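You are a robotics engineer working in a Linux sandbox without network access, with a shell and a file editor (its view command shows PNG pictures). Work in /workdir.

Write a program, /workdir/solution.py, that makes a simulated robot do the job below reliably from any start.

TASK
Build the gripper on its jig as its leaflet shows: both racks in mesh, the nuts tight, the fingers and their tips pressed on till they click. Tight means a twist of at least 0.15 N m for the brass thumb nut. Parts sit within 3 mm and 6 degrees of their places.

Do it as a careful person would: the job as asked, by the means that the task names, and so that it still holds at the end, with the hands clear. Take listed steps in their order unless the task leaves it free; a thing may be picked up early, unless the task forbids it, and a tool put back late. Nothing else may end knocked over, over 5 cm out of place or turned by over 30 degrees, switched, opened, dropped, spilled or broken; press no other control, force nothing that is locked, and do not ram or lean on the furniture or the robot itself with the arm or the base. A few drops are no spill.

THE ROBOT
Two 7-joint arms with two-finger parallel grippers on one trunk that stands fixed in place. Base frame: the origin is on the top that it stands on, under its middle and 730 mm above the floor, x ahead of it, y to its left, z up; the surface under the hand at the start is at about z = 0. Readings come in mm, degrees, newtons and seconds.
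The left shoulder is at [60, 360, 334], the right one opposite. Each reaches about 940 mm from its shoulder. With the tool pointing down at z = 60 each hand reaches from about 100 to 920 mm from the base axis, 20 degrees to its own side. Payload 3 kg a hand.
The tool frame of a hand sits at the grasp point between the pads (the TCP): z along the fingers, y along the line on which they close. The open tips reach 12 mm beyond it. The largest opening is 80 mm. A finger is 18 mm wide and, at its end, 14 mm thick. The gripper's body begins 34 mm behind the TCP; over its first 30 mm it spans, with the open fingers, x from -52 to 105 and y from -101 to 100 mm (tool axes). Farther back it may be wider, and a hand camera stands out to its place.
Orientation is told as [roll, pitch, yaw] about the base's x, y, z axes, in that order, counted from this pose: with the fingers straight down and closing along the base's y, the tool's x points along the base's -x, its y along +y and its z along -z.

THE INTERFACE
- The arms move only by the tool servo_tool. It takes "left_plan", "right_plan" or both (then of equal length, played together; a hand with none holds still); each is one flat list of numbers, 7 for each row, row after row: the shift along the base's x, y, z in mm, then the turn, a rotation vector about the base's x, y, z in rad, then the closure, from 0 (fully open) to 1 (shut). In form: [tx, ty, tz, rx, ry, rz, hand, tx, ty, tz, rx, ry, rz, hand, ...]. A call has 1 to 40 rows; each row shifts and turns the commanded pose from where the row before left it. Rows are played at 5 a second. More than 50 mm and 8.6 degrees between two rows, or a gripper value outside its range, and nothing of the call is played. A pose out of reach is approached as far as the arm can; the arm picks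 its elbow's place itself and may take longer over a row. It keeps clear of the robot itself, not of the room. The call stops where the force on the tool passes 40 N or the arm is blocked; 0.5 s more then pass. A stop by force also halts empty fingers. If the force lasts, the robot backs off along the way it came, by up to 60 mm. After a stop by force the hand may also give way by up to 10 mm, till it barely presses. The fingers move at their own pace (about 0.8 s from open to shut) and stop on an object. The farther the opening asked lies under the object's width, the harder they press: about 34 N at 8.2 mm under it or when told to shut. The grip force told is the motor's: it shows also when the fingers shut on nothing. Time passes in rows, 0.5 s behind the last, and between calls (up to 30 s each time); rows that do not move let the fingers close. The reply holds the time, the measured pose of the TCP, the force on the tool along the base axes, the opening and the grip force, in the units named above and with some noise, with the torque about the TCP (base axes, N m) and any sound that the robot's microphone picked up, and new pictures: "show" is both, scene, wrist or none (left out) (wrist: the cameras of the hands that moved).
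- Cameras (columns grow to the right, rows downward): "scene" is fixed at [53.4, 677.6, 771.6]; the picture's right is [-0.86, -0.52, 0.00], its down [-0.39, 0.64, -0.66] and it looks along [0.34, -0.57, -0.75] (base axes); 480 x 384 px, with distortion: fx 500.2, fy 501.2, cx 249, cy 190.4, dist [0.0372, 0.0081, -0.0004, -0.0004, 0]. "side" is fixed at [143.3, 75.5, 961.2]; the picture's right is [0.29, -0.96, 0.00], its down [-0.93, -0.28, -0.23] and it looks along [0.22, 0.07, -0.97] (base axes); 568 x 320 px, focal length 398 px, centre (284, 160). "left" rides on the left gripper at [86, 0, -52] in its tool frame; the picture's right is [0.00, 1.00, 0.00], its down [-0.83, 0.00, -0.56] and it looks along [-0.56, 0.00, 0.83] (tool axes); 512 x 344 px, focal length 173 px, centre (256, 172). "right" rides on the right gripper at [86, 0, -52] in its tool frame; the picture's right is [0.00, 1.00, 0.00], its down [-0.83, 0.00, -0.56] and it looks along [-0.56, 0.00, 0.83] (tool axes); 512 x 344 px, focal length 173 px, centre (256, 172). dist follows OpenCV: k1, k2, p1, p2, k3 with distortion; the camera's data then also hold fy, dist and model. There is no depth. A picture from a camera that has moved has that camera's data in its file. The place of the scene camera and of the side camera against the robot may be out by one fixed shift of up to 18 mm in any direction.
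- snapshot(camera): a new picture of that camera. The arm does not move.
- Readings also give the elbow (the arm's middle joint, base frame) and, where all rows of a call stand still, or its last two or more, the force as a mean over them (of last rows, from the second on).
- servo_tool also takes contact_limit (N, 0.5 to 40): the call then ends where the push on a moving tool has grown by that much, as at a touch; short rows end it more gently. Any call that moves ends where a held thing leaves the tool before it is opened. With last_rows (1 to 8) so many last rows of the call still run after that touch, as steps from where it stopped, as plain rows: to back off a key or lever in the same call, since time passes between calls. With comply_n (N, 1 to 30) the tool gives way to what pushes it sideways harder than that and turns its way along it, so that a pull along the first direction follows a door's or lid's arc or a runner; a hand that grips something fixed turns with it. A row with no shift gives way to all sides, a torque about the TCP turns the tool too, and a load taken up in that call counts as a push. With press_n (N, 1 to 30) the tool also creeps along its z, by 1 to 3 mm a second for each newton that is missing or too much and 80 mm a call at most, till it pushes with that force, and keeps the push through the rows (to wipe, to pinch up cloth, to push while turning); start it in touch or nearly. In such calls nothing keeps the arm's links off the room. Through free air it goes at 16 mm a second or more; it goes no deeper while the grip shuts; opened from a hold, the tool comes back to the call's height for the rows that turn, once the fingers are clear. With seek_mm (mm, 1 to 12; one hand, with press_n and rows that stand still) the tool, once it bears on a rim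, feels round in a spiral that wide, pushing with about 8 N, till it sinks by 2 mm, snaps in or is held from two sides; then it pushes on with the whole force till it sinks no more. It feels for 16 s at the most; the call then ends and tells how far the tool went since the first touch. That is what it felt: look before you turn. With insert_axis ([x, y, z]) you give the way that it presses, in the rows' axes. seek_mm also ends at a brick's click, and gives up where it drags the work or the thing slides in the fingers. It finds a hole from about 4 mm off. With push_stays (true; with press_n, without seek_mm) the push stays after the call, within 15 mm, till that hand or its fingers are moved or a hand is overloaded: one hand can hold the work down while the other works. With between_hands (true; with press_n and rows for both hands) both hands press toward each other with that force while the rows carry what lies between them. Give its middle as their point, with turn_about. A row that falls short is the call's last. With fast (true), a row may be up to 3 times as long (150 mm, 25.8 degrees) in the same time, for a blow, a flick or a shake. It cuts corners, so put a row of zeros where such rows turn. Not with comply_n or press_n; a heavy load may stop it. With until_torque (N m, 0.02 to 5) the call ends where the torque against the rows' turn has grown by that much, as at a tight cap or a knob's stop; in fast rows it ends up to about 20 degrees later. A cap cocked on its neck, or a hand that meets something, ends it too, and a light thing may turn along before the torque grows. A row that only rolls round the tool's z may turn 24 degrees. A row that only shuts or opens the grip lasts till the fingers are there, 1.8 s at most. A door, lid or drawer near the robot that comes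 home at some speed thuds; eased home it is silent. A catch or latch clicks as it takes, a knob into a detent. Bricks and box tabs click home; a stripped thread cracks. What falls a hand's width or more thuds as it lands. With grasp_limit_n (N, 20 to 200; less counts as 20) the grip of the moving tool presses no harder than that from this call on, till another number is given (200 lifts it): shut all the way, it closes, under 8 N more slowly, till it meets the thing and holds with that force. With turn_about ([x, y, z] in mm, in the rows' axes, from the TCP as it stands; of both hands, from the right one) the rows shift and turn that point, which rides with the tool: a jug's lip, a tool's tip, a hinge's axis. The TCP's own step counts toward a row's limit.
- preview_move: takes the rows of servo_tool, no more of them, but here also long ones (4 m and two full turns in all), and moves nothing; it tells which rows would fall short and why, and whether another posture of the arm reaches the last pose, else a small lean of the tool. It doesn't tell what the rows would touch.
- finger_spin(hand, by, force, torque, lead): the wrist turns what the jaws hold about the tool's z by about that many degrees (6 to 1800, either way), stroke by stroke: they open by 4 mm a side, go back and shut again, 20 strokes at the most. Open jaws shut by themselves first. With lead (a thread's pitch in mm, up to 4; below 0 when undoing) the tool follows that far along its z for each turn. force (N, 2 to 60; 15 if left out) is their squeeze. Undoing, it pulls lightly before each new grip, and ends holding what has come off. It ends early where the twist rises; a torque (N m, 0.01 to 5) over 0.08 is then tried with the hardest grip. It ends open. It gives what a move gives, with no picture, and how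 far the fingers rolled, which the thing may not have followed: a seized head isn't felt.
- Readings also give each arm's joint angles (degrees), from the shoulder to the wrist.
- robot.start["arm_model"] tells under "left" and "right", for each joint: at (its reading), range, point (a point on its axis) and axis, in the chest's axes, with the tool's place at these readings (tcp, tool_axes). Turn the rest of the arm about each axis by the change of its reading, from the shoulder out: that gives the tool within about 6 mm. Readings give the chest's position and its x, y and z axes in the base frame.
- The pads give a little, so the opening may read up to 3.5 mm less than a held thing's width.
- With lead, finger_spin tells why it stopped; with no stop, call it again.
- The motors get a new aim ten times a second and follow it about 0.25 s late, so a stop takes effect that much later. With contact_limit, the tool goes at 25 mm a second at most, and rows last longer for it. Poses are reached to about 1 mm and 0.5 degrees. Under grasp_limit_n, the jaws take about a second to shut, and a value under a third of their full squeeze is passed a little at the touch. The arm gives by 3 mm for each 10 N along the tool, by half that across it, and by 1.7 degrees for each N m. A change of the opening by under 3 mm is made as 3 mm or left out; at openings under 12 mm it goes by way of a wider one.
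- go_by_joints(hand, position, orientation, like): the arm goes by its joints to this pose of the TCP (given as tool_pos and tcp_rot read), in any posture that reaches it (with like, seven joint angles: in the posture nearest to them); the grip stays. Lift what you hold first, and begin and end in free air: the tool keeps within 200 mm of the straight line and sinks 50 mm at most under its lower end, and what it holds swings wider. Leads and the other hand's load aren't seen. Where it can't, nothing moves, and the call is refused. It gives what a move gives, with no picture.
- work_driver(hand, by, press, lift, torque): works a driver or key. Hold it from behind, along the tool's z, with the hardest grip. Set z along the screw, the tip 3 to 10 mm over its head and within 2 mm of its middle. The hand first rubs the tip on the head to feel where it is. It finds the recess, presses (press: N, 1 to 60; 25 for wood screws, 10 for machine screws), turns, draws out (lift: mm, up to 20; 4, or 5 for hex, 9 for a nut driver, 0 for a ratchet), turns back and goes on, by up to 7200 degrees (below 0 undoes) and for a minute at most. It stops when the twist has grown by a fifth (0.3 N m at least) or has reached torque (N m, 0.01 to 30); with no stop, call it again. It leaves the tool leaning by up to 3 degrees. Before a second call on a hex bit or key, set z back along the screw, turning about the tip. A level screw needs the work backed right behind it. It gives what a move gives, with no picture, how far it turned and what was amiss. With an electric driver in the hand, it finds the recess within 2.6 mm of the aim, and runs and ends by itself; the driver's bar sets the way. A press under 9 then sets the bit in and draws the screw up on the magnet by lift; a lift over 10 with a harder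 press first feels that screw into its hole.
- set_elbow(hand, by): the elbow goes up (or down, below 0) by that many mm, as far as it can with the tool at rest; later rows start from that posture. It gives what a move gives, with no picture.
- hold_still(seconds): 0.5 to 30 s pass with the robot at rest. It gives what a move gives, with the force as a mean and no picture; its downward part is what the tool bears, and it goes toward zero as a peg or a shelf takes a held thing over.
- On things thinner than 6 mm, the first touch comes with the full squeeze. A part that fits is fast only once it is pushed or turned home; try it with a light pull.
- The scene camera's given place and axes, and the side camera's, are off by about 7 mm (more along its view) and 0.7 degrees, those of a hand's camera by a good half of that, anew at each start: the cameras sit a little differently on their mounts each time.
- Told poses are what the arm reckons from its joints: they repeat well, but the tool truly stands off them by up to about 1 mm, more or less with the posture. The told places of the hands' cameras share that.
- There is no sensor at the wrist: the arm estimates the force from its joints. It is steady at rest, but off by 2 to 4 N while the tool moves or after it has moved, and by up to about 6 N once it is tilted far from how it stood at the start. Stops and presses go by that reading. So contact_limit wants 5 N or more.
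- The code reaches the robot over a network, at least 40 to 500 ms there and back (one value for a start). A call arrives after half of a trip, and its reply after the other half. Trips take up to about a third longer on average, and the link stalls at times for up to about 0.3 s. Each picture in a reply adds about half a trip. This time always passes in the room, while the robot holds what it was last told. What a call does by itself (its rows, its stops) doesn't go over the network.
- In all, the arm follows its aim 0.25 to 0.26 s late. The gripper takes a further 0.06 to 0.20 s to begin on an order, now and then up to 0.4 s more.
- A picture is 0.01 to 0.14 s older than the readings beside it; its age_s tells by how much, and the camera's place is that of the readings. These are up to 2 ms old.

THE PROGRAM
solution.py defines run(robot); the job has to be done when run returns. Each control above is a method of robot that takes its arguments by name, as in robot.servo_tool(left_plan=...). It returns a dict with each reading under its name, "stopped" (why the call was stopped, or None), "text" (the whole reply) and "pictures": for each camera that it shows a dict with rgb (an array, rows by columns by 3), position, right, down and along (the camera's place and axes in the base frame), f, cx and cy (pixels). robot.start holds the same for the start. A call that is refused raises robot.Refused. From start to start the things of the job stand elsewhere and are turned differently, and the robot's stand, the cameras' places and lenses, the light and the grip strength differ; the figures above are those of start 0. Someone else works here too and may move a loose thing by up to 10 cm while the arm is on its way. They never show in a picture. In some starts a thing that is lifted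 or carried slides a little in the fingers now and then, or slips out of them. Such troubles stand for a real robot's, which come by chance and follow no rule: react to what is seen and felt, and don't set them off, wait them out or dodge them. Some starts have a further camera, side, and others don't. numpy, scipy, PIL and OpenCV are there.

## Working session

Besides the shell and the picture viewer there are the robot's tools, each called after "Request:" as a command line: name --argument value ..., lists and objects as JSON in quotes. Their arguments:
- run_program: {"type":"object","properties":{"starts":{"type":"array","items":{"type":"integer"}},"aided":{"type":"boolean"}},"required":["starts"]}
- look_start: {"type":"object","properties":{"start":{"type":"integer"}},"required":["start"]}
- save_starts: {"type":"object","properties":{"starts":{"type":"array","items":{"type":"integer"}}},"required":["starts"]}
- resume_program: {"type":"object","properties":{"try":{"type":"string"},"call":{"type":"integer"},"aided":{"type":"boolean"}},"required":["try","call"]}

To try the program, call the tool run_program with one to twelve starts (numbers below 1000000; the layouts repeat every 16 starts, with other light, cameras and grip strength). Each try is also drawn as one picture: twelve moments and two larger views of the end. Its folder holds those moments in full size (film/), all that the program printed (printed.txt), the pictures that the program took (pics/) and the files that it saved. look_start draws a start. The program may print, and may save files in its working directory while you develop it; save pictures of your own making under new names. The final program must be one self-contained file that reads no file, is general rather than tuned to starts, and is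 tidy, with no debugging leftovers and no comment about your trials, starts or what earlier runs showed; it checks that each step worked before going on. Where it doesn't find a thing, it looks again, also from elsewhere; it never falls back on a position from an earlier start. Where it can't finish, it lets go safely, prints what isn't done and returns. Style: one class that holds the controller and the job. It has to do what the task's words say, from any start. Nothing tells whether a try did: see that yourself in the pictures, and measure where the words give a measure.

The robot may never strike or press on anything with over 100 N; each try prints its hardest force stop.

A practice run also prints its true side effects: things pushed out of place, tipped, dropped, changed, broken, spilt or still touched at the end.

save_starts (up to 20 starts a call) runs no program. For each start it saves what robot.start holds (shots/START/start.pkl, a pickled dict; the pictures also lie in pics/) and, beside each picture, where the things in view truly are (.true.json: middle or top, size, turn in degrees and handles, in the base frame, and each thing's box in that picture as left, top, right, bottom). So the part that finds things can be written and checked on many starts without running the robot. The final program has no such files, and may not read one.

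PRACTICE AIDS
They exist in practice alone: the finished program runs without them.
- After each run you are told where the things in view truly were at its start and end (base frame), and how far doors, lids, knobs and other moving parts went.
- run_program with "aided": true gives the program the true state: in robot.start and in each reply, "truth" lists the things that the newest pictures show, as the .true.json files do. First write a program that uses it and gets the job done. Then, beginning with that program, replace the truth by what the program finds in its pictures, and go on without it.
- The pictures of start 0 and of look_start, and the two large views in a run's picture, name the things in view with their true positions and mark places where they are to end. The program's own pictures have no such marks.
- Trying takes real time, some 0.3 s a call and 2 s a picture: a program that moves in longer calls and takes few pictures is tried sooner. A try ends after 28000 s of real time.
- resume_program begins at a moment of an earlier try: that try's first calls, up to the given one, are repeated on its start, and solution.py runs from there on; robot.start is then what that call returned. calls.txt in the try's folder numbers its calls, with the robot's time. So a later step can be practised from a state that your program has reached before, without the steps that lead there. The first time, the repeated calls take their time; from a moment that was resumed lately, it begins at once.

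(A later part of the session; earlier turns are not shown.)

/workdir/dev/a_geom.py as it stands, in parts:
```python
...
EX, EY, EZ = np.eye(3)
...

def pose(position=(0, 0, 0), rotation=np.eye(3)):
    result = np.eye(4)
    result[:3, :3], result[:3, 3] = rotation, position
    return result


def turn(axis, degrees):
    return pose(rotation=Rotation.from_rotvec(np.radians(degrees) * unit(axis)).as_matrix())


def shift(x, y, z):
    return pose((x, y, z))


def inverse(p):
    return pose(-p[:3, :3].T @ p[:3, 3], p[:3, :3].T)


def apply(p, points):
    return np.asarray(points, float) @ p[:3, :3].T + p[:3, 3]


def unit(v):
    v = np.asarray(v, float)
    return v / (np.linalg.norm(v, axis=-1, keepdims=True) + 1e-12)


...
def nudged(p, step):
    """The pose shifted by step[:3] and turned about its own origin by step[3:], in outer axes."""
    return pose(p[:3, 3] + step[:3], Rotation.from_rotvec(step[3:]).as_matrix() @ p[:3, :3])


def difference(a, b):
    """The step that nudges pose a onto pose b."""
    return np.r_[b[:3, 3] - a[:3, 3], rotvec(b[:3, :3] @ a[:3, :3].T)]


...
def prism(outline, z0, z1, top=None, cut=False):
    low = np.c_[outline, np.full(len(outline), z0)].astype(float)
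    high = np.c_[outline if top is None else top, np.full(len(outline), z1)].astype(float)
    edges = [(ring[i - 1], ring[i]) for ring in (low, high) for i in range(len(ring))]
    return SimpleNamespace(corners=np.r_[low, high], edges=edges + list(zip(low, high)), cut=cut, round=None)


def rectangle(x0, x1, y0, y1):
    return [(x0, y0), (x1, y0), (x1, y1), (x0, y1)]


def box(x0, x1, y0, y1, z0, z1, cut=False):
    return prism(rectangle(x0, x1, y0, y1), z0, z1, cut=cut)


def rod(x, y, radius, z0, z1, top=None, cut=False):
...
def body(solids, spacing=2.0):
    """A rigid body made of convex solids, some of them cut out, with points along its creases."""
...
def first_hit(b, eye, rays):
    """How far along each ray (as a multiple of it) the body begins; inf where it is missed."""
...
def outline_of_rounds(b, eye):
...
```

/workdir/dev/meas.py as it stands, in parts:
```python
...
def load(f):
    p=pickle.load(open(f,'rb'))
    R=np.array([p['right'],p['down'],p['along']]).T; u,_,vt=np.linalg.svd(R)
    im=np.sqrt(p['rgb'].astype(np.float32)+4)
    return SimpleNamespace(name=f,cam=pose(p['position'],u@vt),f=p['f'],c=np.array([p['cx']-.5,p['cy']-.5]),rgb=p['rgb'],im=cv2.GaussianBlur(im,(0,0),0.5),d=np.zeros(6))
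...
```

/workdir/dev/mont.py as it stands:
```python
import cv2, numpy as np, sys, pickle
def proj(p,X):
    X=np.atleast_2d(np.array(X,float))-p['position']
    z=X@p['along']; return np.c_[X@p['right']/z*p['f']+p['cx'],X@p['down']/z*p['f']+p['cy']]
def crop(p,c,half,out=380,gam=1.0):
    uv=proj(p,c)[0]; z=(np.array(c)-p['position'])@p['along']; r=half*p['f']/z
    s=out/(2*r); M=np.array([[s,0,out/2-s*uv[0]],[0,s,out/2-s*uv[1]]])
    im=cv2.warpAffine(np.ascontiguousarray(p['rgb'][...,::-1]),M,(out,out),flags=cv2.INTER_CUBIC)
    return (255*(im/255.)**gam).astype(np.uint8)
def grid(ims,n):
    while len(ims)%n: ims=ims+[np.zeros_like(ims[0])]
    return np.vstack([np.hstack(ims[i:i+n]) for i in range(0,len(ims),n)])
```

View /workdir/v/a.png

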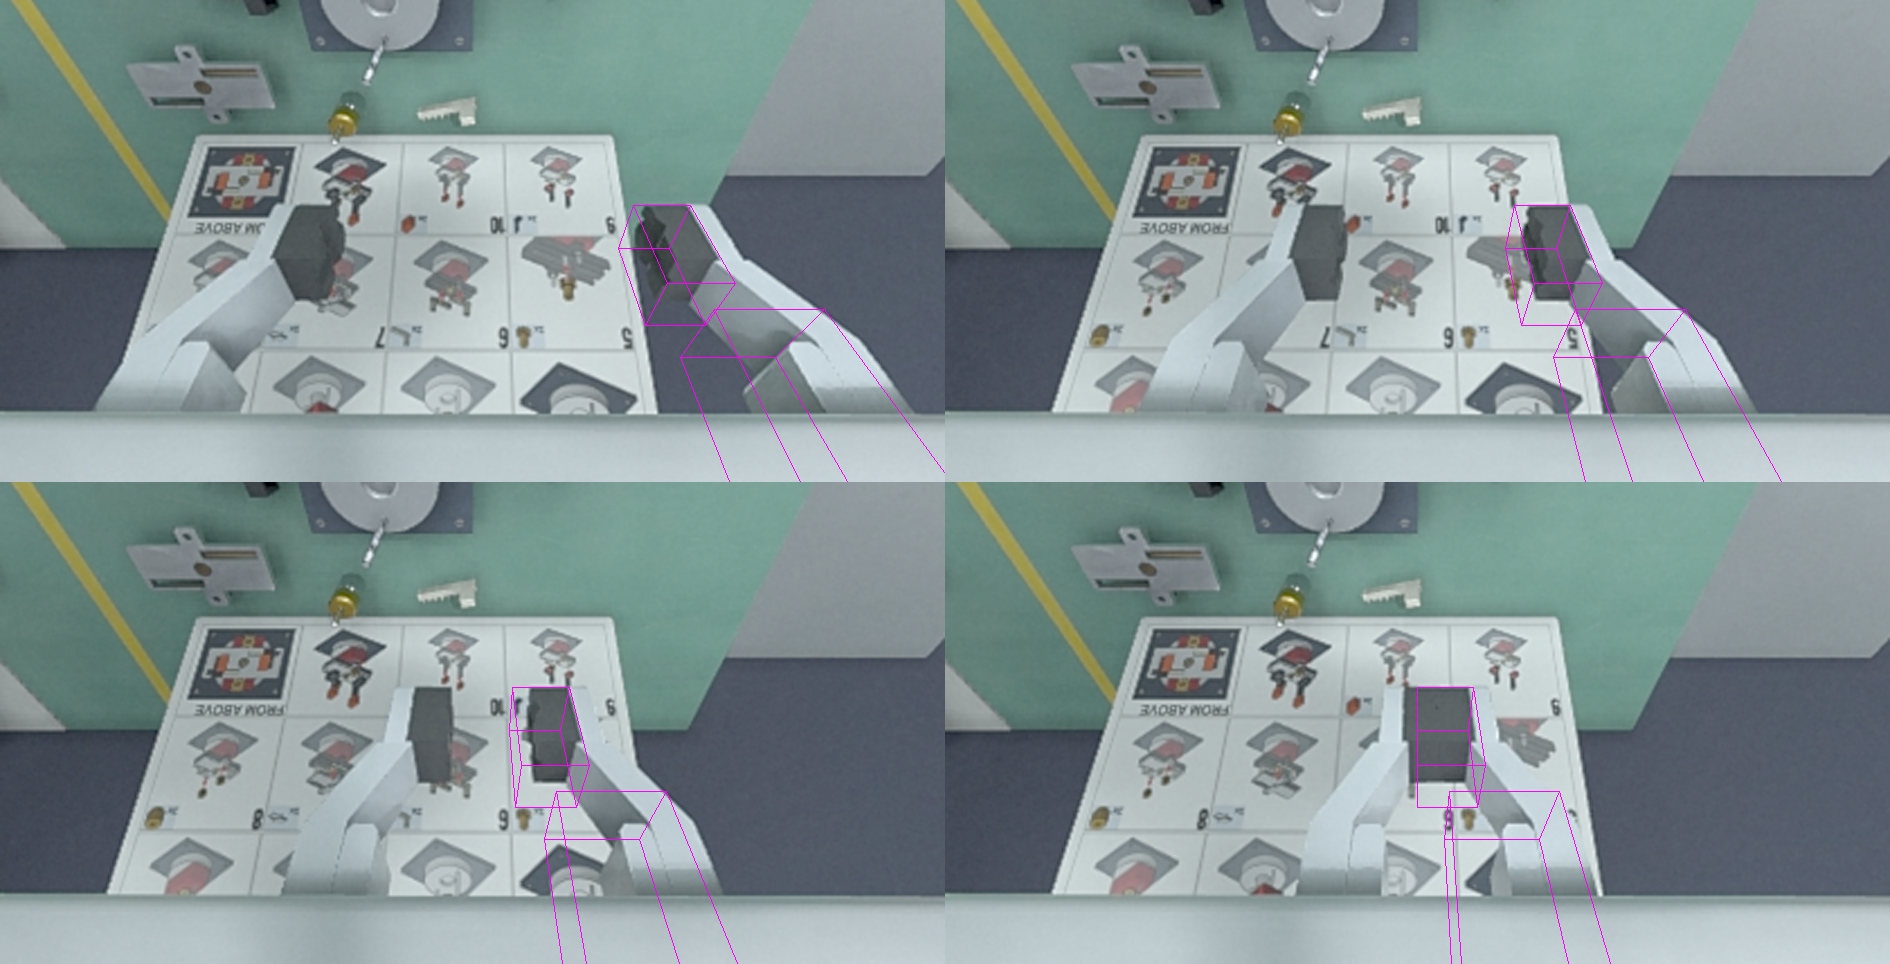

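```bash
cd /workdir/dev; cat > c_vision.py <<'E'


# ---------------------------------------------------------------- pictures

def make_view(picture, mount, tool, opening):
    """A hand camera's picture, with the hand's own fingers as things that hide the rest."""
    u, _, vt = np.linalg.svd(np.array([picture['right'], picture['down'], picture['along']], float).T)
    told = pose(picture['position'], u @ vt)
    rgb = np.asarray(picture['rgb'])
    hiders = [(JAW, tool @ turn(EZ, a) @ shift(0, opening / 2, 0)) for a in (0, 180)] + [(PALM, tool)]
    return SimpleNamespace(told=told, camera=told @ mount, tool=tool, f=float(picture['f']), rgb=rgb, hiders=hiders,
                           centre=np.array([picture['cx'], picture['cy']]) - 0.5, opening=opening,
                           image=cv2.GaussianBlur(np.sqrt(rgb.astype(np.float32) + 4), (0, 0), 0.5))


def project(view, points):
    local = apply(inverse(view.camera), points)
    return local[..., :2] / np.maximum(local[..., 2:], 1e-3) * view.f + view.centre


def in_picture(view, pixels, border=4):
    size = np.array(view.rgb.shape[1::-1]) - 1
    return np.all((pixels > border) & (pixels < size - border), axis=-1)


def unhidden(view, points, hiders):
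    eye = view.camera[:3, 3]
    seen = np.ones(len(points), bool)
    for b, p in hiders:
        rays = points - eye
        to_middle = apply(p, b.middle) - eye
        near = seen & (np.linalg.norm(np.cross(unit(rays), to_middle), axis=1) < b.radius)
        if near.any():
            hit = first_hit(b, apply(inverse(p), eye), rays[near] @ p[:3, :3])
            seen[near] = hit > 1 - 0.7 / np.linalg.norm(rays[near], axis=1)
    return seen


def visible_edges(b, p, view, hiders=()):
    """Points on the body's edges that the view shows: in space, in the picture, and the edge's normal there."""
    points, tangents = outline_of_rounds(b, apply(inverse(p), view.camera[:3, 3]))
    points, tangents = apply(p, np.r_[b.points, points]), np.r_[b.tangents, tangents] @ p[:3, :3].T
    pixels = project(view, points)
    keep = in_picture(view, pixels) & (np.abs(np.sum(unit(points - view.camera[:3, 3]) * tangents, axis=1)) < 0.96)
    keep[keep] = unhidden(view, points[keep], [(b, p), *view.hiders, *hiders])
    along = unit(project(view, points[keep] + 0.5 * tangents[keep]) - pixels[keep])
    return points[keep], pixels[keep], along[:, ::-1] * [-1, 1]


def sample(image, pixels, method=cv2.INTER_LINEAR):
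    pixels = np.asarray(pixels, np.float32)
    return cv2.remap(image, pixels[..., 0], pixels[..., 1], method, borderMode=cv2.BORDER_REPLICATE)


def find_edges(view, pixels, normals, window):
    """For each pixel, how far along its normal the likeliest edge lies, and how clear that edge is (0 to 1)."""
    steps = np.arange(-window - 1, window + 1.01, 0.5)
    line = pixels[:, None] + steps[:, None] * normals[:, None]
    side = 0.8 * normals[:, None, ::-1] * [1, -1]
    left, middle, right = (sample(view.image, line + k * side, cv2.INTER_CUBIC) for k in (-1, 0, 1))
    profile = (left + middle + right) / 3
    slope = np.linalg.norm(profile[:, 2:] - profile[:, :-2], axis=2)
    askew = np.linalg.norm(left - right, axis=2)[:, 2:-2] / 1.6
    before, here, after = slope[:, :-2], slope[:, 1:-1], slope[:, 2:]
    clarity = np.clip((here - 1.2 * askew - 0.12) / 0.6, 0, 1) * (here >= after) * (here > before)
    merit = clarity * np.minimum(here, 3) ** 0.3 * np.exp(-0.5 * (steps[2:-2] / (0.6 * window)) ** 2)
    at = np.arange(len(pixels)), merit.argmax(1)
    bend = np.minimum(before[at] - 2 * here[at] + after[at], -1e-6)
    return steps[2:-2][at[1]] + np.clip(0.25 * (before[at] - after[at]) / bend, -0.25, 0.25), clarity[at]


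def edge_equations(b, p, view, window, hiders=()):
    """Rows that tie a step of the body's pose, and one of the camera's mount, to the offsets of the edges found."""
    points, pixels, normals = visible_edges(b, p, view, hiders)
    if not len(points):
        return np.zeros((0, 12)), np.zeros(0), np.zeros(0)
    local = apply(inverse(view.camera), points)
    inner = np.c_[normals, -np.sum(normals * local[:, :2], axis=1) / local[:, 2]] * view.f / local[:, 2:]
    outer = inner @ view.camera[:3, :3].T
    rows = np.c_[outer, np.cross(points - p[:3, 3], outer), -inner, -np.cross(local, inner)]
    return (rows, *find_edges(view, pixels, normals, window))


def robust_step(equations, pull, offset, window, sway=0.35):
    """Least squares over views that each may stand `sway` mm off, with a prior `pull` towards `offset`."""
    step, slack = np.zeros(len(pull)), [np.zeros(3)] * len(equations)
    for _ in range(5):
        normal, side, parts = pull.copy(), pull @ offset, []
        for (rows, offsets, clarity), s in zip(equations, slack):
            rows, moves = rows[:, :len(pull)], rows[:, :3]
            weight = 2 * clarity / (1 + ((offsets - rows @ step - moves @ s) / (0.27 * window)) ** 2)
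            own = np.linalg.inv(moves.T @ (moves * weight[:, None]) + np.eye(3) / sway ** 2)
            shared, own_side = rows.T @ (moves * weight[:, None]), moves.T @ (weight * offsets)
            normal += rows.T @ (rows * weight[:, None]) - shared @ own @ shared.T
            side += rows.T @ (weight * offsets) - shared @ own @ own_side
            parts.append((own, shared, own_side))
        step = np.linalg.solve(normal, side)
        slack = [own @ (own_side - shared.T @ step) for own, shared, own_side in parts]
    return step


def agreement(equations, within=0.9):
    """The share of a body's visible edges that the pictures bear out."""
    found = np.concatenate([np.minimum(2 * clarity, 1) * (np.abs(offsets) < within) for _, offsets, clarity in equations])
    return found.sum() / (len(found) + 6)


def stiffness(spread, axes=np.eye(3)):
    """A prior for a pose step from its spreads along and about the given axes (mm, degrees)."""
    frame = np.kron(np.eye(2), axes)
    return frame @ np.diag(np.r_[spread[:3], np.radians(spread[3:])] ** -2.0) @ frame.T


def fit_pose(b, start, views, pull, windows=(4, 3, 2, 1.5, 1.5), hiders=(), sway=0.3):
    """The pose near `start` at which the body's edges lie on those of the pictures, and their agreement."""
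    p = start
    for window in windows:
        equations = [edge_equations(b, p, view, window, hiders) for view in views]
        p = nudged(p, robust_step(equations, pull, difference(p, start), window, sway))
    return p, agreement([edge_equations(b, p, view, 1.5, hiders) for view in views])


def fit_mount(b, start, views, mount, pull, windows):
    """Fits a body's pose and the way the camera sits on the hand together, and corrects the views."""
    p, both = start, np.zeros((12, 12))
    both[:6, :6], both[6:, 6:] = pull, stiffness([3, 3, 3, 0.4, 0.4, 0.4])
    for window in windows:
        equations = [edge_equations(b, p, view, window) for view in views]
        step = robust_step(equations, both, np.r_[difference(p, start), difference(mount, np.eye(4))], window)
        p, mount = nudged(p, step[:6]), mount @ nudged(np.eye(4), step[6:])
        for view in views:
            view.camera = view.told @ mount
    return p, mount, agreement([edge_equations(b, p, view, 1.5) for view in views])
E
cat > d_arm.py <<'E'


# ---------------------------------------------------------------- the arm

def make_arm(model, chest):
    axes = np.array(model['axis'], float)
    limits = np.radians(model['range'])
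    return SimpleNamespace(at=np.radians(model['at']), low=limits[:, 0], high=limits[:, 1], axes=unit(axes),
                           points=np.array(model['point']) + chest,
                           tool=pose(np.array(model['tcp']) + chest, np.array(model['tool_axes']).T))


def forward(arm, joints):
    """For rows of joint angles: a point on each joint's axis, the axes, and the tool's pose."""
    chain = np.tile(np.eye(4), (len(joints), 1, 1))
    points, axes = np.zeros((2, len(joints), 7, 3))
    for i, (point, axis) in enumerate(zip(arm.points, arm.axes)):
        points[:, i], axes[:, i] = chain[:, :3, :3] @ point + chain[:, :3, 3], chain[:, :3, :3] @ axis
        angle = (joints[:, i] - arm.at[i])[:, None, None]
        cross = np.cross(np.eye(3), axis)
        link = np.tile(np.eye(4), (len(joints), 1, 1))
        link[:, :3, :3] += np.sin(angle) * cross + (1 - np.cos(angle)) * (cross @ cross)
        link[:, :3, 3] = point - link[:, :3, :3] @ point
        chain = chain @ link
    return points, axes, chain @ arm.tool


def solve(arm, goals, joints, rounds=25):
    """Joint angles near the given ones that reach the goals, and whether they do."""
    joints, margin = np.array(joints, float), np.radians(4)
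    for _ in range(rounds + 1):
        points, axes, tools = forward(arm, joints)
        twist = Rotation.from_matrix(goals[:, :3, :3] @ tools[:, :3, :3].transpose(0, 2, 1)).as_rotvec()
        error = np.c_[(goals[:, :3, 3] - tools[:, :3, 3]) / 300, twist]
        size = np.linalg.norm(error, axis=1, keepdims=True)
        if size.max() < 1e-3:
            break
        jacobian = np.concatenate([np.cross(axes, tools[:, None, :3, 3] - points) / 300, axes], axis=2)
        solver = jacobian @ np.linalg.inv(jacobian.transpose(0, 2, 1) @ jacobian + 2e-3 * np.eye(6))
        relax = -0.15 * joints * [0, 0, 1, 0, 0.3, 0, 0] * np.minimum(size * 10, 1)
        error = error * np.minimum(1, 0.5 / (size + 1e-9)) - np.einsum('nij,ni->nj', jacobian, relax)
        joints = np.clip(joints + relax + np.einsum('nij,nj->ni', solver, error), arm.low + margin, arm.high - margin)
    return joints, size[:, 0] < 0.01


def postures(arm, goals):
    """The plain elbow-up posture for each goal, and whether it reaches it."""
    wrist = goals[:, :3, 3] - 200 * goals[:, :3, 2] - arm.points[0]
    joints = np.tile(np.radians([0, 15, 0, 120, 0, 45, 0]), (len(goals), 1))
    joints[:, 0] = np.arctan2(wrist[:, 1], wrist[:, 0]) * np.sign(arm.axes[0, 2])
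    _, axes, tools = forward(arm, joints)
    twist = Rotation.from_matrix(goals[:, :3, :3] @ tools[:, :3, :3].transpose(0, 2, 1)).as_quat()
    middle = (arm.low[6] + arm.high[6]) / 2
    spin = 2 * np.arctan2(np.sum(twist[:, :3] * axes[:, 6], axis=1), twist[:, 3])
    joints[:, 6] = np.clip((spin - middle + np.pi) % (2 * np.pi) - np.pi + middle, arm.low[6], arm.high[6])
    return solve(arm, goals, joints, 40)


def line(a, b, step=40.0, degrees=8.0):
    """Evenly spaced poses from a (left out) to b."""
    change = difference(a, b)
    count = int(max(np.linalg.norm(change[:3]) / step, np.degrees(np.linalg.norm(change[3:])) / degrees) - 1e-6) + 1
    return [nudged(a, change * (i + 1) / count) for i in range(count)]


def raised(p, height):
    return shift(0, 0, height) @ p


def plan_rows(start, path, closure):
    return [float(x) for a, b in zip([start] + path, path) for x in (*difference(a, b), closure)]


def surface_points(b, spacing):
    """Points all over a body, for keeping clear of it."""
    points = []
    for solid in b.solids:
        if not solid.cut:
            for a, c, d in solid.corners[ConvexHull(solid.corners).simplices]:
                count = int(max(np.linalg.norm(v) for v in (c - a, d - a, d - c)) / spacing) + 1
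                points += [a + (c - a) * i / count + (d - a) * j / count
                           for i in range(count + 1) for j in range(count + 1 - i)]
    points = np.array(points)
    return points[np.unique(np.round(points / (0.6 * spacing)), axis=0, return_index=True)[1]]


def hand_boxes(opening):
    """Boxes (lowest and highest corner, tool axes) that hold the two fingers, and the rest of the hand."""
    half = opening / 2
    finger = np.array([[[-9, half, -6], [9, half + 14.5, 12]], [[-10.5, half + 4, -16], [10.5, half + 21, -6]],
                       [[-10.5, half + 4, -34], [10.5, half + 27, -16]]])
    return np.concatenate([finger, np.sort(finger * [1, -1, 1], axis=1), HAND_BOXES])


def box_gaps(boxes, points):
    """For each box, the distance to the nearest of the points (below 0 inside it)."""
    if not len(points):
        return np.full(len(boxes), np.inf)
    beyond = np.maximum(boxes[:, None, 0] - points, points - boxes[:, None, 1])
    return (np.linalg.norm(np.maximum(beyond, 0), axis=2) + np.minimum(beyond.max(2), 0)).min(1)


def box_heights(boxes, p):
    """The height of each box's lowest corner."""
    return np.minimum(boxes[:, 0] * p[2, :3], boxes[:, 1] * p[2, :3]).sum(1) + p[2, 3]


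def wrist_gap(arm, joints, cloud):
    """How far the wrist and the forearm keep from the points and from the bench."""
    points, axes, tool = (x[0] for x in forward(arm, joints[None]))
    flange, head = (tool[:3, 3] - depth * tool[:3, 2] for depth in (130, 215))
    bulge = points[5] + 75 * axes[5]
    gap = np.inf
    for a, b, radius in ((flange, head, 52), (head, points[5], 55), (points[5], bulge, 55),
                         (bulge, points[5] - 200 * axes[4] * np.sign(axes[4] @ (points[5] - points[3])), 58)):
        along = np.clip((cloud - a) @ (b - a) / ((b - a) @ (b - a)), 0, 1)
        gap = min(gap, np.linalg.norm(cloud - a - along[:, None] * (b - a), axis=1).min() - radius,
                  min(a[2], b[2]) - radius)
    return gap
E
cat > b_parts.py <<'E'


# ---------------------------------------------------------------- the robot's and the bench's shapes (mm)

DOWN = pose(rotation=np.diag([-1.0, 1, -1]))
CAMERA = np.array([86.0, 0, -52])
HAND_BOXES = np.array([[[-26, -102, -60], [26, 102, -34]], [[-34, -102, -126], [34, 102, -50]],
                       [[68, -22, -76], [106, 22, -34]], [[0, -14, -126], [95, 14, -60]]], float)
JAW = body([box(-10, 10, -0.5, 16, -7, 13),
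            prism(rectangle(-11.5, 11.5, 10, 30), -24, -6, rectangle(-10.5, 10.5, 5, 18)),
            box(-11.5, 11.5, 4, 30, -40, -22)], 50)
PALM = body([box(-30, 30, -110, 110, -90, -32)], 200)
TRUNK = body([rod(10, 0, 52, 0, 62), rod(10, 0, 40, 62, 100), box(-110, 74, -29, 29, 85, 130), rod(5, 0, 24, 130, 700)]
             + [rod(60, y, 78, 0, 400) for y in (-360, 360)], 500)
LEAFLET = body([prism(rectangle(0, 193, -210, 210), 0, 262, rectangle(183, 193, -210, 210))], 12)

JIG = body([box(-70, 70, -55, 55, 0, 7.8), rod(0, 0, 44.3, 7.8, 26), rod(0, 0, 13.05, 20, 26, cut=True)]
           + [rod(0, y, 2.85, 26, 90.5) for y in (-33, 33)]
           + [rod(x, y, 4, 7.8, 8.2) for x in (-59.5, 59.5) for y in (-44.5, 44.5)], 3)
E
cat > e_motion.py <<'E'


class Trouble(Exception):
    """A step didn't work."""


class GripperBuilder:
    """Builds the gripper on its jig, part by part."""

    # ------------------------------------------------------------ readings and plain moves

    def __init__(self, robot):
        self.robot, self.reading = robot, robot.start
        chest = np.array(robot.start['chest position'], float)
        self.arms = {hand: make_arm(robot.start['arm_model'][hand], chest) for hand in SIDES}
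        self.aim = {hand: self.tool(hand) for hand in SIDES}
        self.closure = {hand: 1 - min(self.opening(hand), 80) / 80 for hand in SIDES}
        self.mount = {hand: np.eye(4) for hand in SIDES}
        self.fixed = surface_points(TRUNK, 18)

    def tool(self, hand):
        turned = Rotation.from_euler('xyz', self.reading[hand + '_tcp_rot'], degrees=True).as_matrix()
        return pose(self.reading[hand + '_tool_pos'], turned) @ DOWN

    def opening(self, hand):
        return self.reading[hand + '_gripper_width']

    def joints(self, hand):
        return np.radians(self.reading[hand + '_joint angles'])

    def play(self, hand, path, rest=0, **options):
        """Plays the poses as rows, then `rest` still ones. Returns why the arm stopped early, or None."""
        path = list(path) + [path[-1] if len(path) else self.aim[hand]] * rest
        for i in range(0, len(path), 40):
            rows = plan_rows(self.aim[hand], path[i:i + 40], self.closure[hand])
            self.reading = self.robot.servo_tool(**{hand + '_plan': rows}, **options)
            self.aim[hand] = path[i:i + 40][-1]
            if self.reading['stopped'] or 'press_n' in options:
                self.aim[hand] = self.tool(hand)
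                return self.reading['stopped']
        return None

    def look(self, hand):
        picture = self.robot.snapshot(camera=hand)['pictures'][hand]
        return make_view(picture, self.mount[hand], self.tool(hand), self.opening(hand))

    def in_reach(self, hand, path):
        path = path[::-1][::len(path) // 40 + 1][::-1]
        try:
            reply = self.robot.preview_move(**{hand + '_plan': plan_rows(self.aim[hand], path, self.closure[hand])})
        except self.robot.Refused:
            return False
        self.why = reply['text']
        return 'fall short' not in reply['text']

    def gap(self, tool, opening, cloud):
        near = cloud[np.linalg.norm(cloud - tool[:3, 3], axis=1) < 230]
        boxes = hand_boxes(opening)
        return min(box_gaps(boxes, apply(inverse(tool), near)).min(), box_heights(boxes, tool).min())

    def route(self, hand, goal, cloud, margin=12):
        arm, start = self.arms[hand], self.aim[hand]
        (end,), (reached,) = postures(arm, goal[None])
        if not reached:
            return None
        margin = min(margin, *(self.gap(p, self.opening(hand), cloud) - 2 for p in (start, goal)))
        for rise in (None, 0, 50, 110, 190, 280):
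            a, b = (p if rise is None else raised(p, max(start[2, 3], goal[2, 3]) + rise - p[2, 3]) for p in (start, goal))
            (first, last), reached = solve(arm, np.array([a, b]), [self.joints(hand), end])
            if not reached.all():
                continue
            shares = np.linspace(0, 1, int(np.abs(last - first).max() / 0.2) + 2)[1:-1, None]
            joints = first + shares * (last - first)
            swing = [raised(p, max(0, min(a[2, 3], b[2, 3]) - p[2, 3])) for p in forward(arm, joints)[2]] if len(joints) else []
            corners = [start] + ([a] if a[2, 3] > start[2, 3] + 1 else []) + swing + ([b] if b[2, 3] > goal[2, 3] + 1 else []) + [goal]
            dense = [p for u, v in zip(corners, corners[1:]) for p in line(u, v, 20, 6)]
            if all(self.gap(p, self.opening(hand), cloud) > margin for p in dense) and \
                    all(wrist_gap(arm, q, cloud[len(self.fixed):]) > 10 for q in (first, *joints, last, end)) and \
                    self.in_reach(hand, corners[1:]):
                return [p for u, v in zip(corners, corners[1:]) for p in line(u, v)]
        return None


SIDES = {'left': 1, 'right': -1}


def camera_at(point, distance, yaw, lean, slant):
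    """The tool's pose from which its camera sees the point at that distance, `slant` degrees off the vertical."""
    turned = turn(EZ, yaw) @ turn(EY, lean) @ DOWN
    ray = apply(turn(EZ, yaw) @ turn(EY, -slant), -EZ)
    return pose(point - distance * ray - apply(turned, CAMERA), turned[:3, :3])
E
cat > x_collect.py <<'E'
import pickle, time
def run(robot):
    b=GripperBuilder(robot); tr=robot.start['truth']
    J=shift(396,175,0)@turn(EZ,-90)
    cl=[b.fixed,apply(J,surface_points(JIG,5)),apply(shift(549,175,0),surface_points(LEAFLET,20)),apply(shift(549,-240,0),surface_points(LEAFLET,20)),apply(shift(549,-600,0),surface_points(LEAFLET,20))]
    for t in tr:
        if 'leaflet' in t['name']: continue
        s=np.array(t['size'])/2
        if t['tilt']>45: s=np.array([s[2],s[1],10])
        cl.append(apply(pose(t['centre'])@turn(EZ,t['yaw']),surface_points(body([box(-s[0],s[0],-s[1],s[1],-s[2],s[2])],50),6)))
    cloud=np.concatenate(cl)
    def go(h,g):
        if b.gap(g,b.opening(h),cloud)<8: return False
        r=b.route(h,g,cloud)
        if r is None: print('no route',np.round(g[:3,3]),getattr(b,'why','')[:150]); return False
        s=b.play(h,r,2)
        if s: print('STOP',s)
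        return True
    def snap(h,name):
        r=robot.snapshot(camera=h); p=r['pictures'][h]; p['tool']=b.tool(h); p['opening']=b.opening(h); pickle.dump(p,open(name+'.pkl','wb'))
    go('right',shift(350,-560,340)@turn(EZ,-30)@DOWN)
    h='left'
    for i,(d,yaw,lean,sl) in enumerate([(200,0,0,20),(200,0,25,5),(190,-60,-15,35),(180,-90,0,20),(210,-130,15,10),(190,60,-15,35),(180,90,0,20),(200,30,20,15),(200,0,-20,45)]):
        if go(h,camera_at(np.array([396,175,30.]),d,yaw,lean,sl)): snap(h,f'jig_{i}')
    b.closure[h]=1.0; b.play(h,[],4)
    for k,c,d in [('rack',(373,314,14),80),('finger',(297,68,8),85),('tip',(300,161,8),75),('pinion',(270,248,12),75),('motor',(509,129,35),100),('nut',(314,-14,8),75),('cover',(482,5,12),120)]:
        i=0;n=0
        for yaw in (-135,-90,-45,0,45,90,135):
            for lean,sl in ((-5,5),(-18,50)):
                i+=1
                for dd in (d,d+20,d+45):
                    g=camera_at(np.array(c,float),dd,yaw,lean,sl)
                    if b.gap(g,0,cloud)>8:
                        if go(h,g): snap(h,f'{k}_{i:02d}')
                        break
E
cat > build.sh <<'E'
#!/bin/sh
cd /workdir/dev; cat a_geom.py b_parts.py c_vision.py d_arm.py "$@" > ../solution.py
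E
chmod +x build.sh; ./build.sh e_motion.py x_collect.py; cd ..; time python3 -c "
import solution as S, pickle, numpy as np
class R: start=pickle.load(open('shots/0/start.pkl','rb'))
b=S.GripperBuilder(R)
for h in b.arms:
    q,ok=S.postures(b.arms[h],b.tool(h)[None]); print(np.degrees(q).round(1),ok,R.start[h+'_joint angles'])
print(len(b.fixed))
"
```

```text
[[-16.7 -24.3   0.  145.5   0.   58.7 -16.6]] [ True] [-16.3, -24.2, -0.4, 145.5, -0.2, 58.7, -16.5]
[[35.6 31.3 -0.  81.1 -0.1 67.5 35.5]] [ True] [32.6, 31.5, 4.0, 80.9, -2.3, 67.6, 36.7]
4563
real	0m1.148s
user	0m1.111s
sys	0m0.099s
```

Request:
run_program --starts '[0]' --aided true

```text
start 0: the program ran to its end; ended at 334 s after 230 calls; force stops 0; side effects: none; picture: runs/007_start0/film.png
truly, at the start (base frame, mm): gear motor middle [509.0, 129.0, 32.0], turned 24.0 degrees; motor housing middle [273.0, 350.0, 18.0], turned -82.0 degrees; rack guide middle [162.0, 117.0, 7.0], turned -133.0 degrees; brass pinion middle [270.0, 248.0, 12.0], turned -47.0 degrees; slotted cover middle [482.0, 5.0, 15.0], turned -90.0 degrees; toothed rack middle [516.0, 220.0, 16.0], turned -78.0 degrees; toothed rack middle [373.0, 314.0, 16.0], turned -1.0 degrees; brass thumb nut middle [362.0, -5.0, 8.0], turned 179.0 degrees; gripper finger middle [297.0, 68.0, 6.0], turned 14.0 degrees; rubber fingertip middle [370.0, -58.0, 8.0], turned -63.0 degrees; brass thumb nut middle [314.0, -14.0, 8.0], turned 165.0 degrees; gripper finger middle [399.0, 55.0, 6.0], turned -86.0 degrees; rubber fingertip middle [300.0, 161.0, 8.0], turned -19.0 degrees; gripper leaflet middle [646.0, 175.0, 133.0], turned -90.0 degrees; idler wheel middle [487.0, -230.0, 6.0], turned -90.0 degrees
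truly, at the end (base frame, mm): gear motor middle [509.0, 129.0, 32.0], turned 24.0 degrees; motor housing middle [273.0, 350.0, 18.0], turned -82.0 degrees; rack guide middle [162.0, 117.0, 7.0], turned -133.0 degrees; brass pinion middle [270.0, 248.0, 12.0], turned -47.0 degrees; slotted cover middle [482.0, 5.0, 15.0], turned -90.0 degrees; toothed rack middle [516.0, 220.0, 16.0], turned -78.0 degrees; toothed rack middle [373.0, 314.0, 16.0], turned -1.0 degrees; brass thumb nut middle [362.0, -5.0, 8.0], turned 179.0 degrees; gripper finger middle [297.0, 68.0, 6.0], turned 14.0 degrees; rubber fingertip middle [370.0, -58.0, 8.0], turned -63.0 degrees; brass thumb nut middle [314.0, -14.0, 8.0], turned 165.0 degrees; gripper finger middle [399.0, 55.0, 6.0], turned -86.0 degrees; rubber fingertip middle [300.0, 161.0, 8.0], turned -19.0 degrees; gripper leaflet middle [646.0, 175.0, 133.0], turned -90.0 degrees; idler wheel middle [487.0, -230.0, 6.0], turned -90.0 degrees; motor bridge middle [367.0, -215.0, 5.0], turned -90.0 degrees
.] every row is in reach
no route [318. 179.  46.] every row is in reach
no route [300. 243.  58.] every row is in reach
no route [241. 220.  38.] every row is in reach
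no route [211. 189.  42.] every row is in reach
no route [241. 219.  37.] every row is in reach
no route [270. 168.  87.] every row is in reach
no route [270. 223.  50.] left hand would fall short: row 9 (row 9: joint 2, 4 at its end (1 is at the shoulder); short by 198.0 mm and 0.0 degrees; another posture of the arm 
no route [328. 190.  62.] left hand would fall short: row 9 (row 9: joint 2, 4 at its end (1 is at the shoulder); short by 198.0 mm and 0.0 degrees; another posture of the arm 
no route [288. 230.  50.] left hand would fall short: row 9 (row 9: joint 2, 4 at its end (1 is at the shoulder); short by 198.0 mm and 0.0 degrees; another posture of the arm 
no route [350. 248.  87.] left hand would fall short: row 9 (row 9: joint 2, 4 at its end (1 is at the shoulder); short by 198.0 mm and 0.0 degrees; another posture of the arm 
no route [310. 248.  37.] left hand would fall short: row 9 (row 9: joint 2, 4 at its end (1 is at the shoulder); short by 198.0 mm and 0.0 degrees; another posture of the arm 
no route [328. 306.  62.] left hand would fall short: row 9 (row 9: joint 2, 4 at its end (1 is at the shoulder); short by 198.0 mm and 0.0 degrees; another posture of the arm 
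no route [299. 277.  37.] left hand would fall short: row 9 (row 9: joint 2, 4 at its end (1 is at the shoulder); short by 198.0 mm and 0.0 degrees; another posture of the arm 
no route [270. 330.  62.] left hand would fall short: row 9 (row 9: joint 2, 4 at its end (1 is at the shoulder); short by 198.0 mm and 0.0 degrees; another posture of the arm 
no route [270. 288.  37.] left hand would fall short: row 9 (row 9: joint 2, 4 at its end (1 is at the shoulder); short by 198.0 mm and 0.0 degrees; another posture of the arm 
no route [211. 307.  42.] left hand would fall short: row 9 (row 9: joint 2, 4 at its end (1 is at the shoulder); short by 198.0 mm and 0.0 degrees; another posture of the arm 
no route [241. 277.  37.] left hand would fall short: row 9 (row 9: joint 2, 4 at its end (1 is at the shoulder); short by 198.0 mm and 0.0 degrees; another posture of the arm 
no route [509. 135.  89.] every row is in reach
no route [332.   4.  46.] every row is in reach
no route [314.  70.  38.] every row is in reach
no route [482.  85.  87.] every row is in reach
no route [482.  11.  66.] every row is in reach
```

```bash
cd /workdir; ls runs/007_start0/*.pkl | xargs -n1 basename | tr '\n' ' '; python3 - <<'E'
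import sys,glob; sys.path.insert(0,'dev')
from mont import *
T={'rack':((373,314,14),38),'finger':((297,68,8),42),'tip':((300,161,8),24),'pinion':((270,248,12),22),'motor':((509,129,32),42),'nut':((314,-14,8),20)}
ims=[]
for k,(c,h) in T.items():
    fs=sorted(glob.glob(f'runs/007_start0/{k}_*.pkl')); fs=[f for f in fs if int(f[-6:-4])%2==0]+[f for f in fs if int(f[-6:-4])%2][:1]
    for f in fs[:{'nut':2,'motor':4}.get(k,6)]:
        p=pickle.load(open(f,'rb')); ims.append(crop(p,c,h,320,0.6))
cv2.imwrite('v/a.png',grid(ims,6))
E
```

```text
cover_01.pkl cover_02.pkl cover_03.pkl cover_04.pkl cover_05.pkl cover_06.pkl cover_07.pkl cover_08.pkl cover_09.pkl cover_10.pkl cover_13.pkl cover_14.pkl finger_01.pkl finger_02.pkl finger_03.pkl finger_04.pkl finger_05.pkl finger_06.pkl finger_07.pkl finger_08.pkl finger_09.pkl finger_10.pkl finger_12.pkl finger_13.pkl finger_14.pkl jig_0.pkl jig_1.pkl jig_2.pkl jig_3.pkl jig_4.pkl jig_6.pkl jig_7.pkl motor_01.pkl motor_02.pkl motor_03.pkl motor_04.pkl motor_05.pkl motor_06.pkl motor_07.pkl motor_08.pkl motor_09.pkl motor_10.pkl motor_11.pkl motor_13.pkl motor_14.pkl nut_01.pkl nut_02.pkl nut_03.pkl nut_04.pkl nut_05.pkl nut_06.pkl nut_07.pkl nut_08.pkl nut_09.pkl nut_12.pkl nut_13.pkl nut_14.pkl rack_02.pkl rack_03.pkl rack_04.pkl rack_05.pkl rack_07.pkl rack_09.pkl rack_11.pkl rack_12.pkl rack_14.pkl tip_01.pkl tip_02.pkl tip_03.pkl tip_05.pkl tip_09.pkl tip_12.pkl tip_14.pkl 
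```

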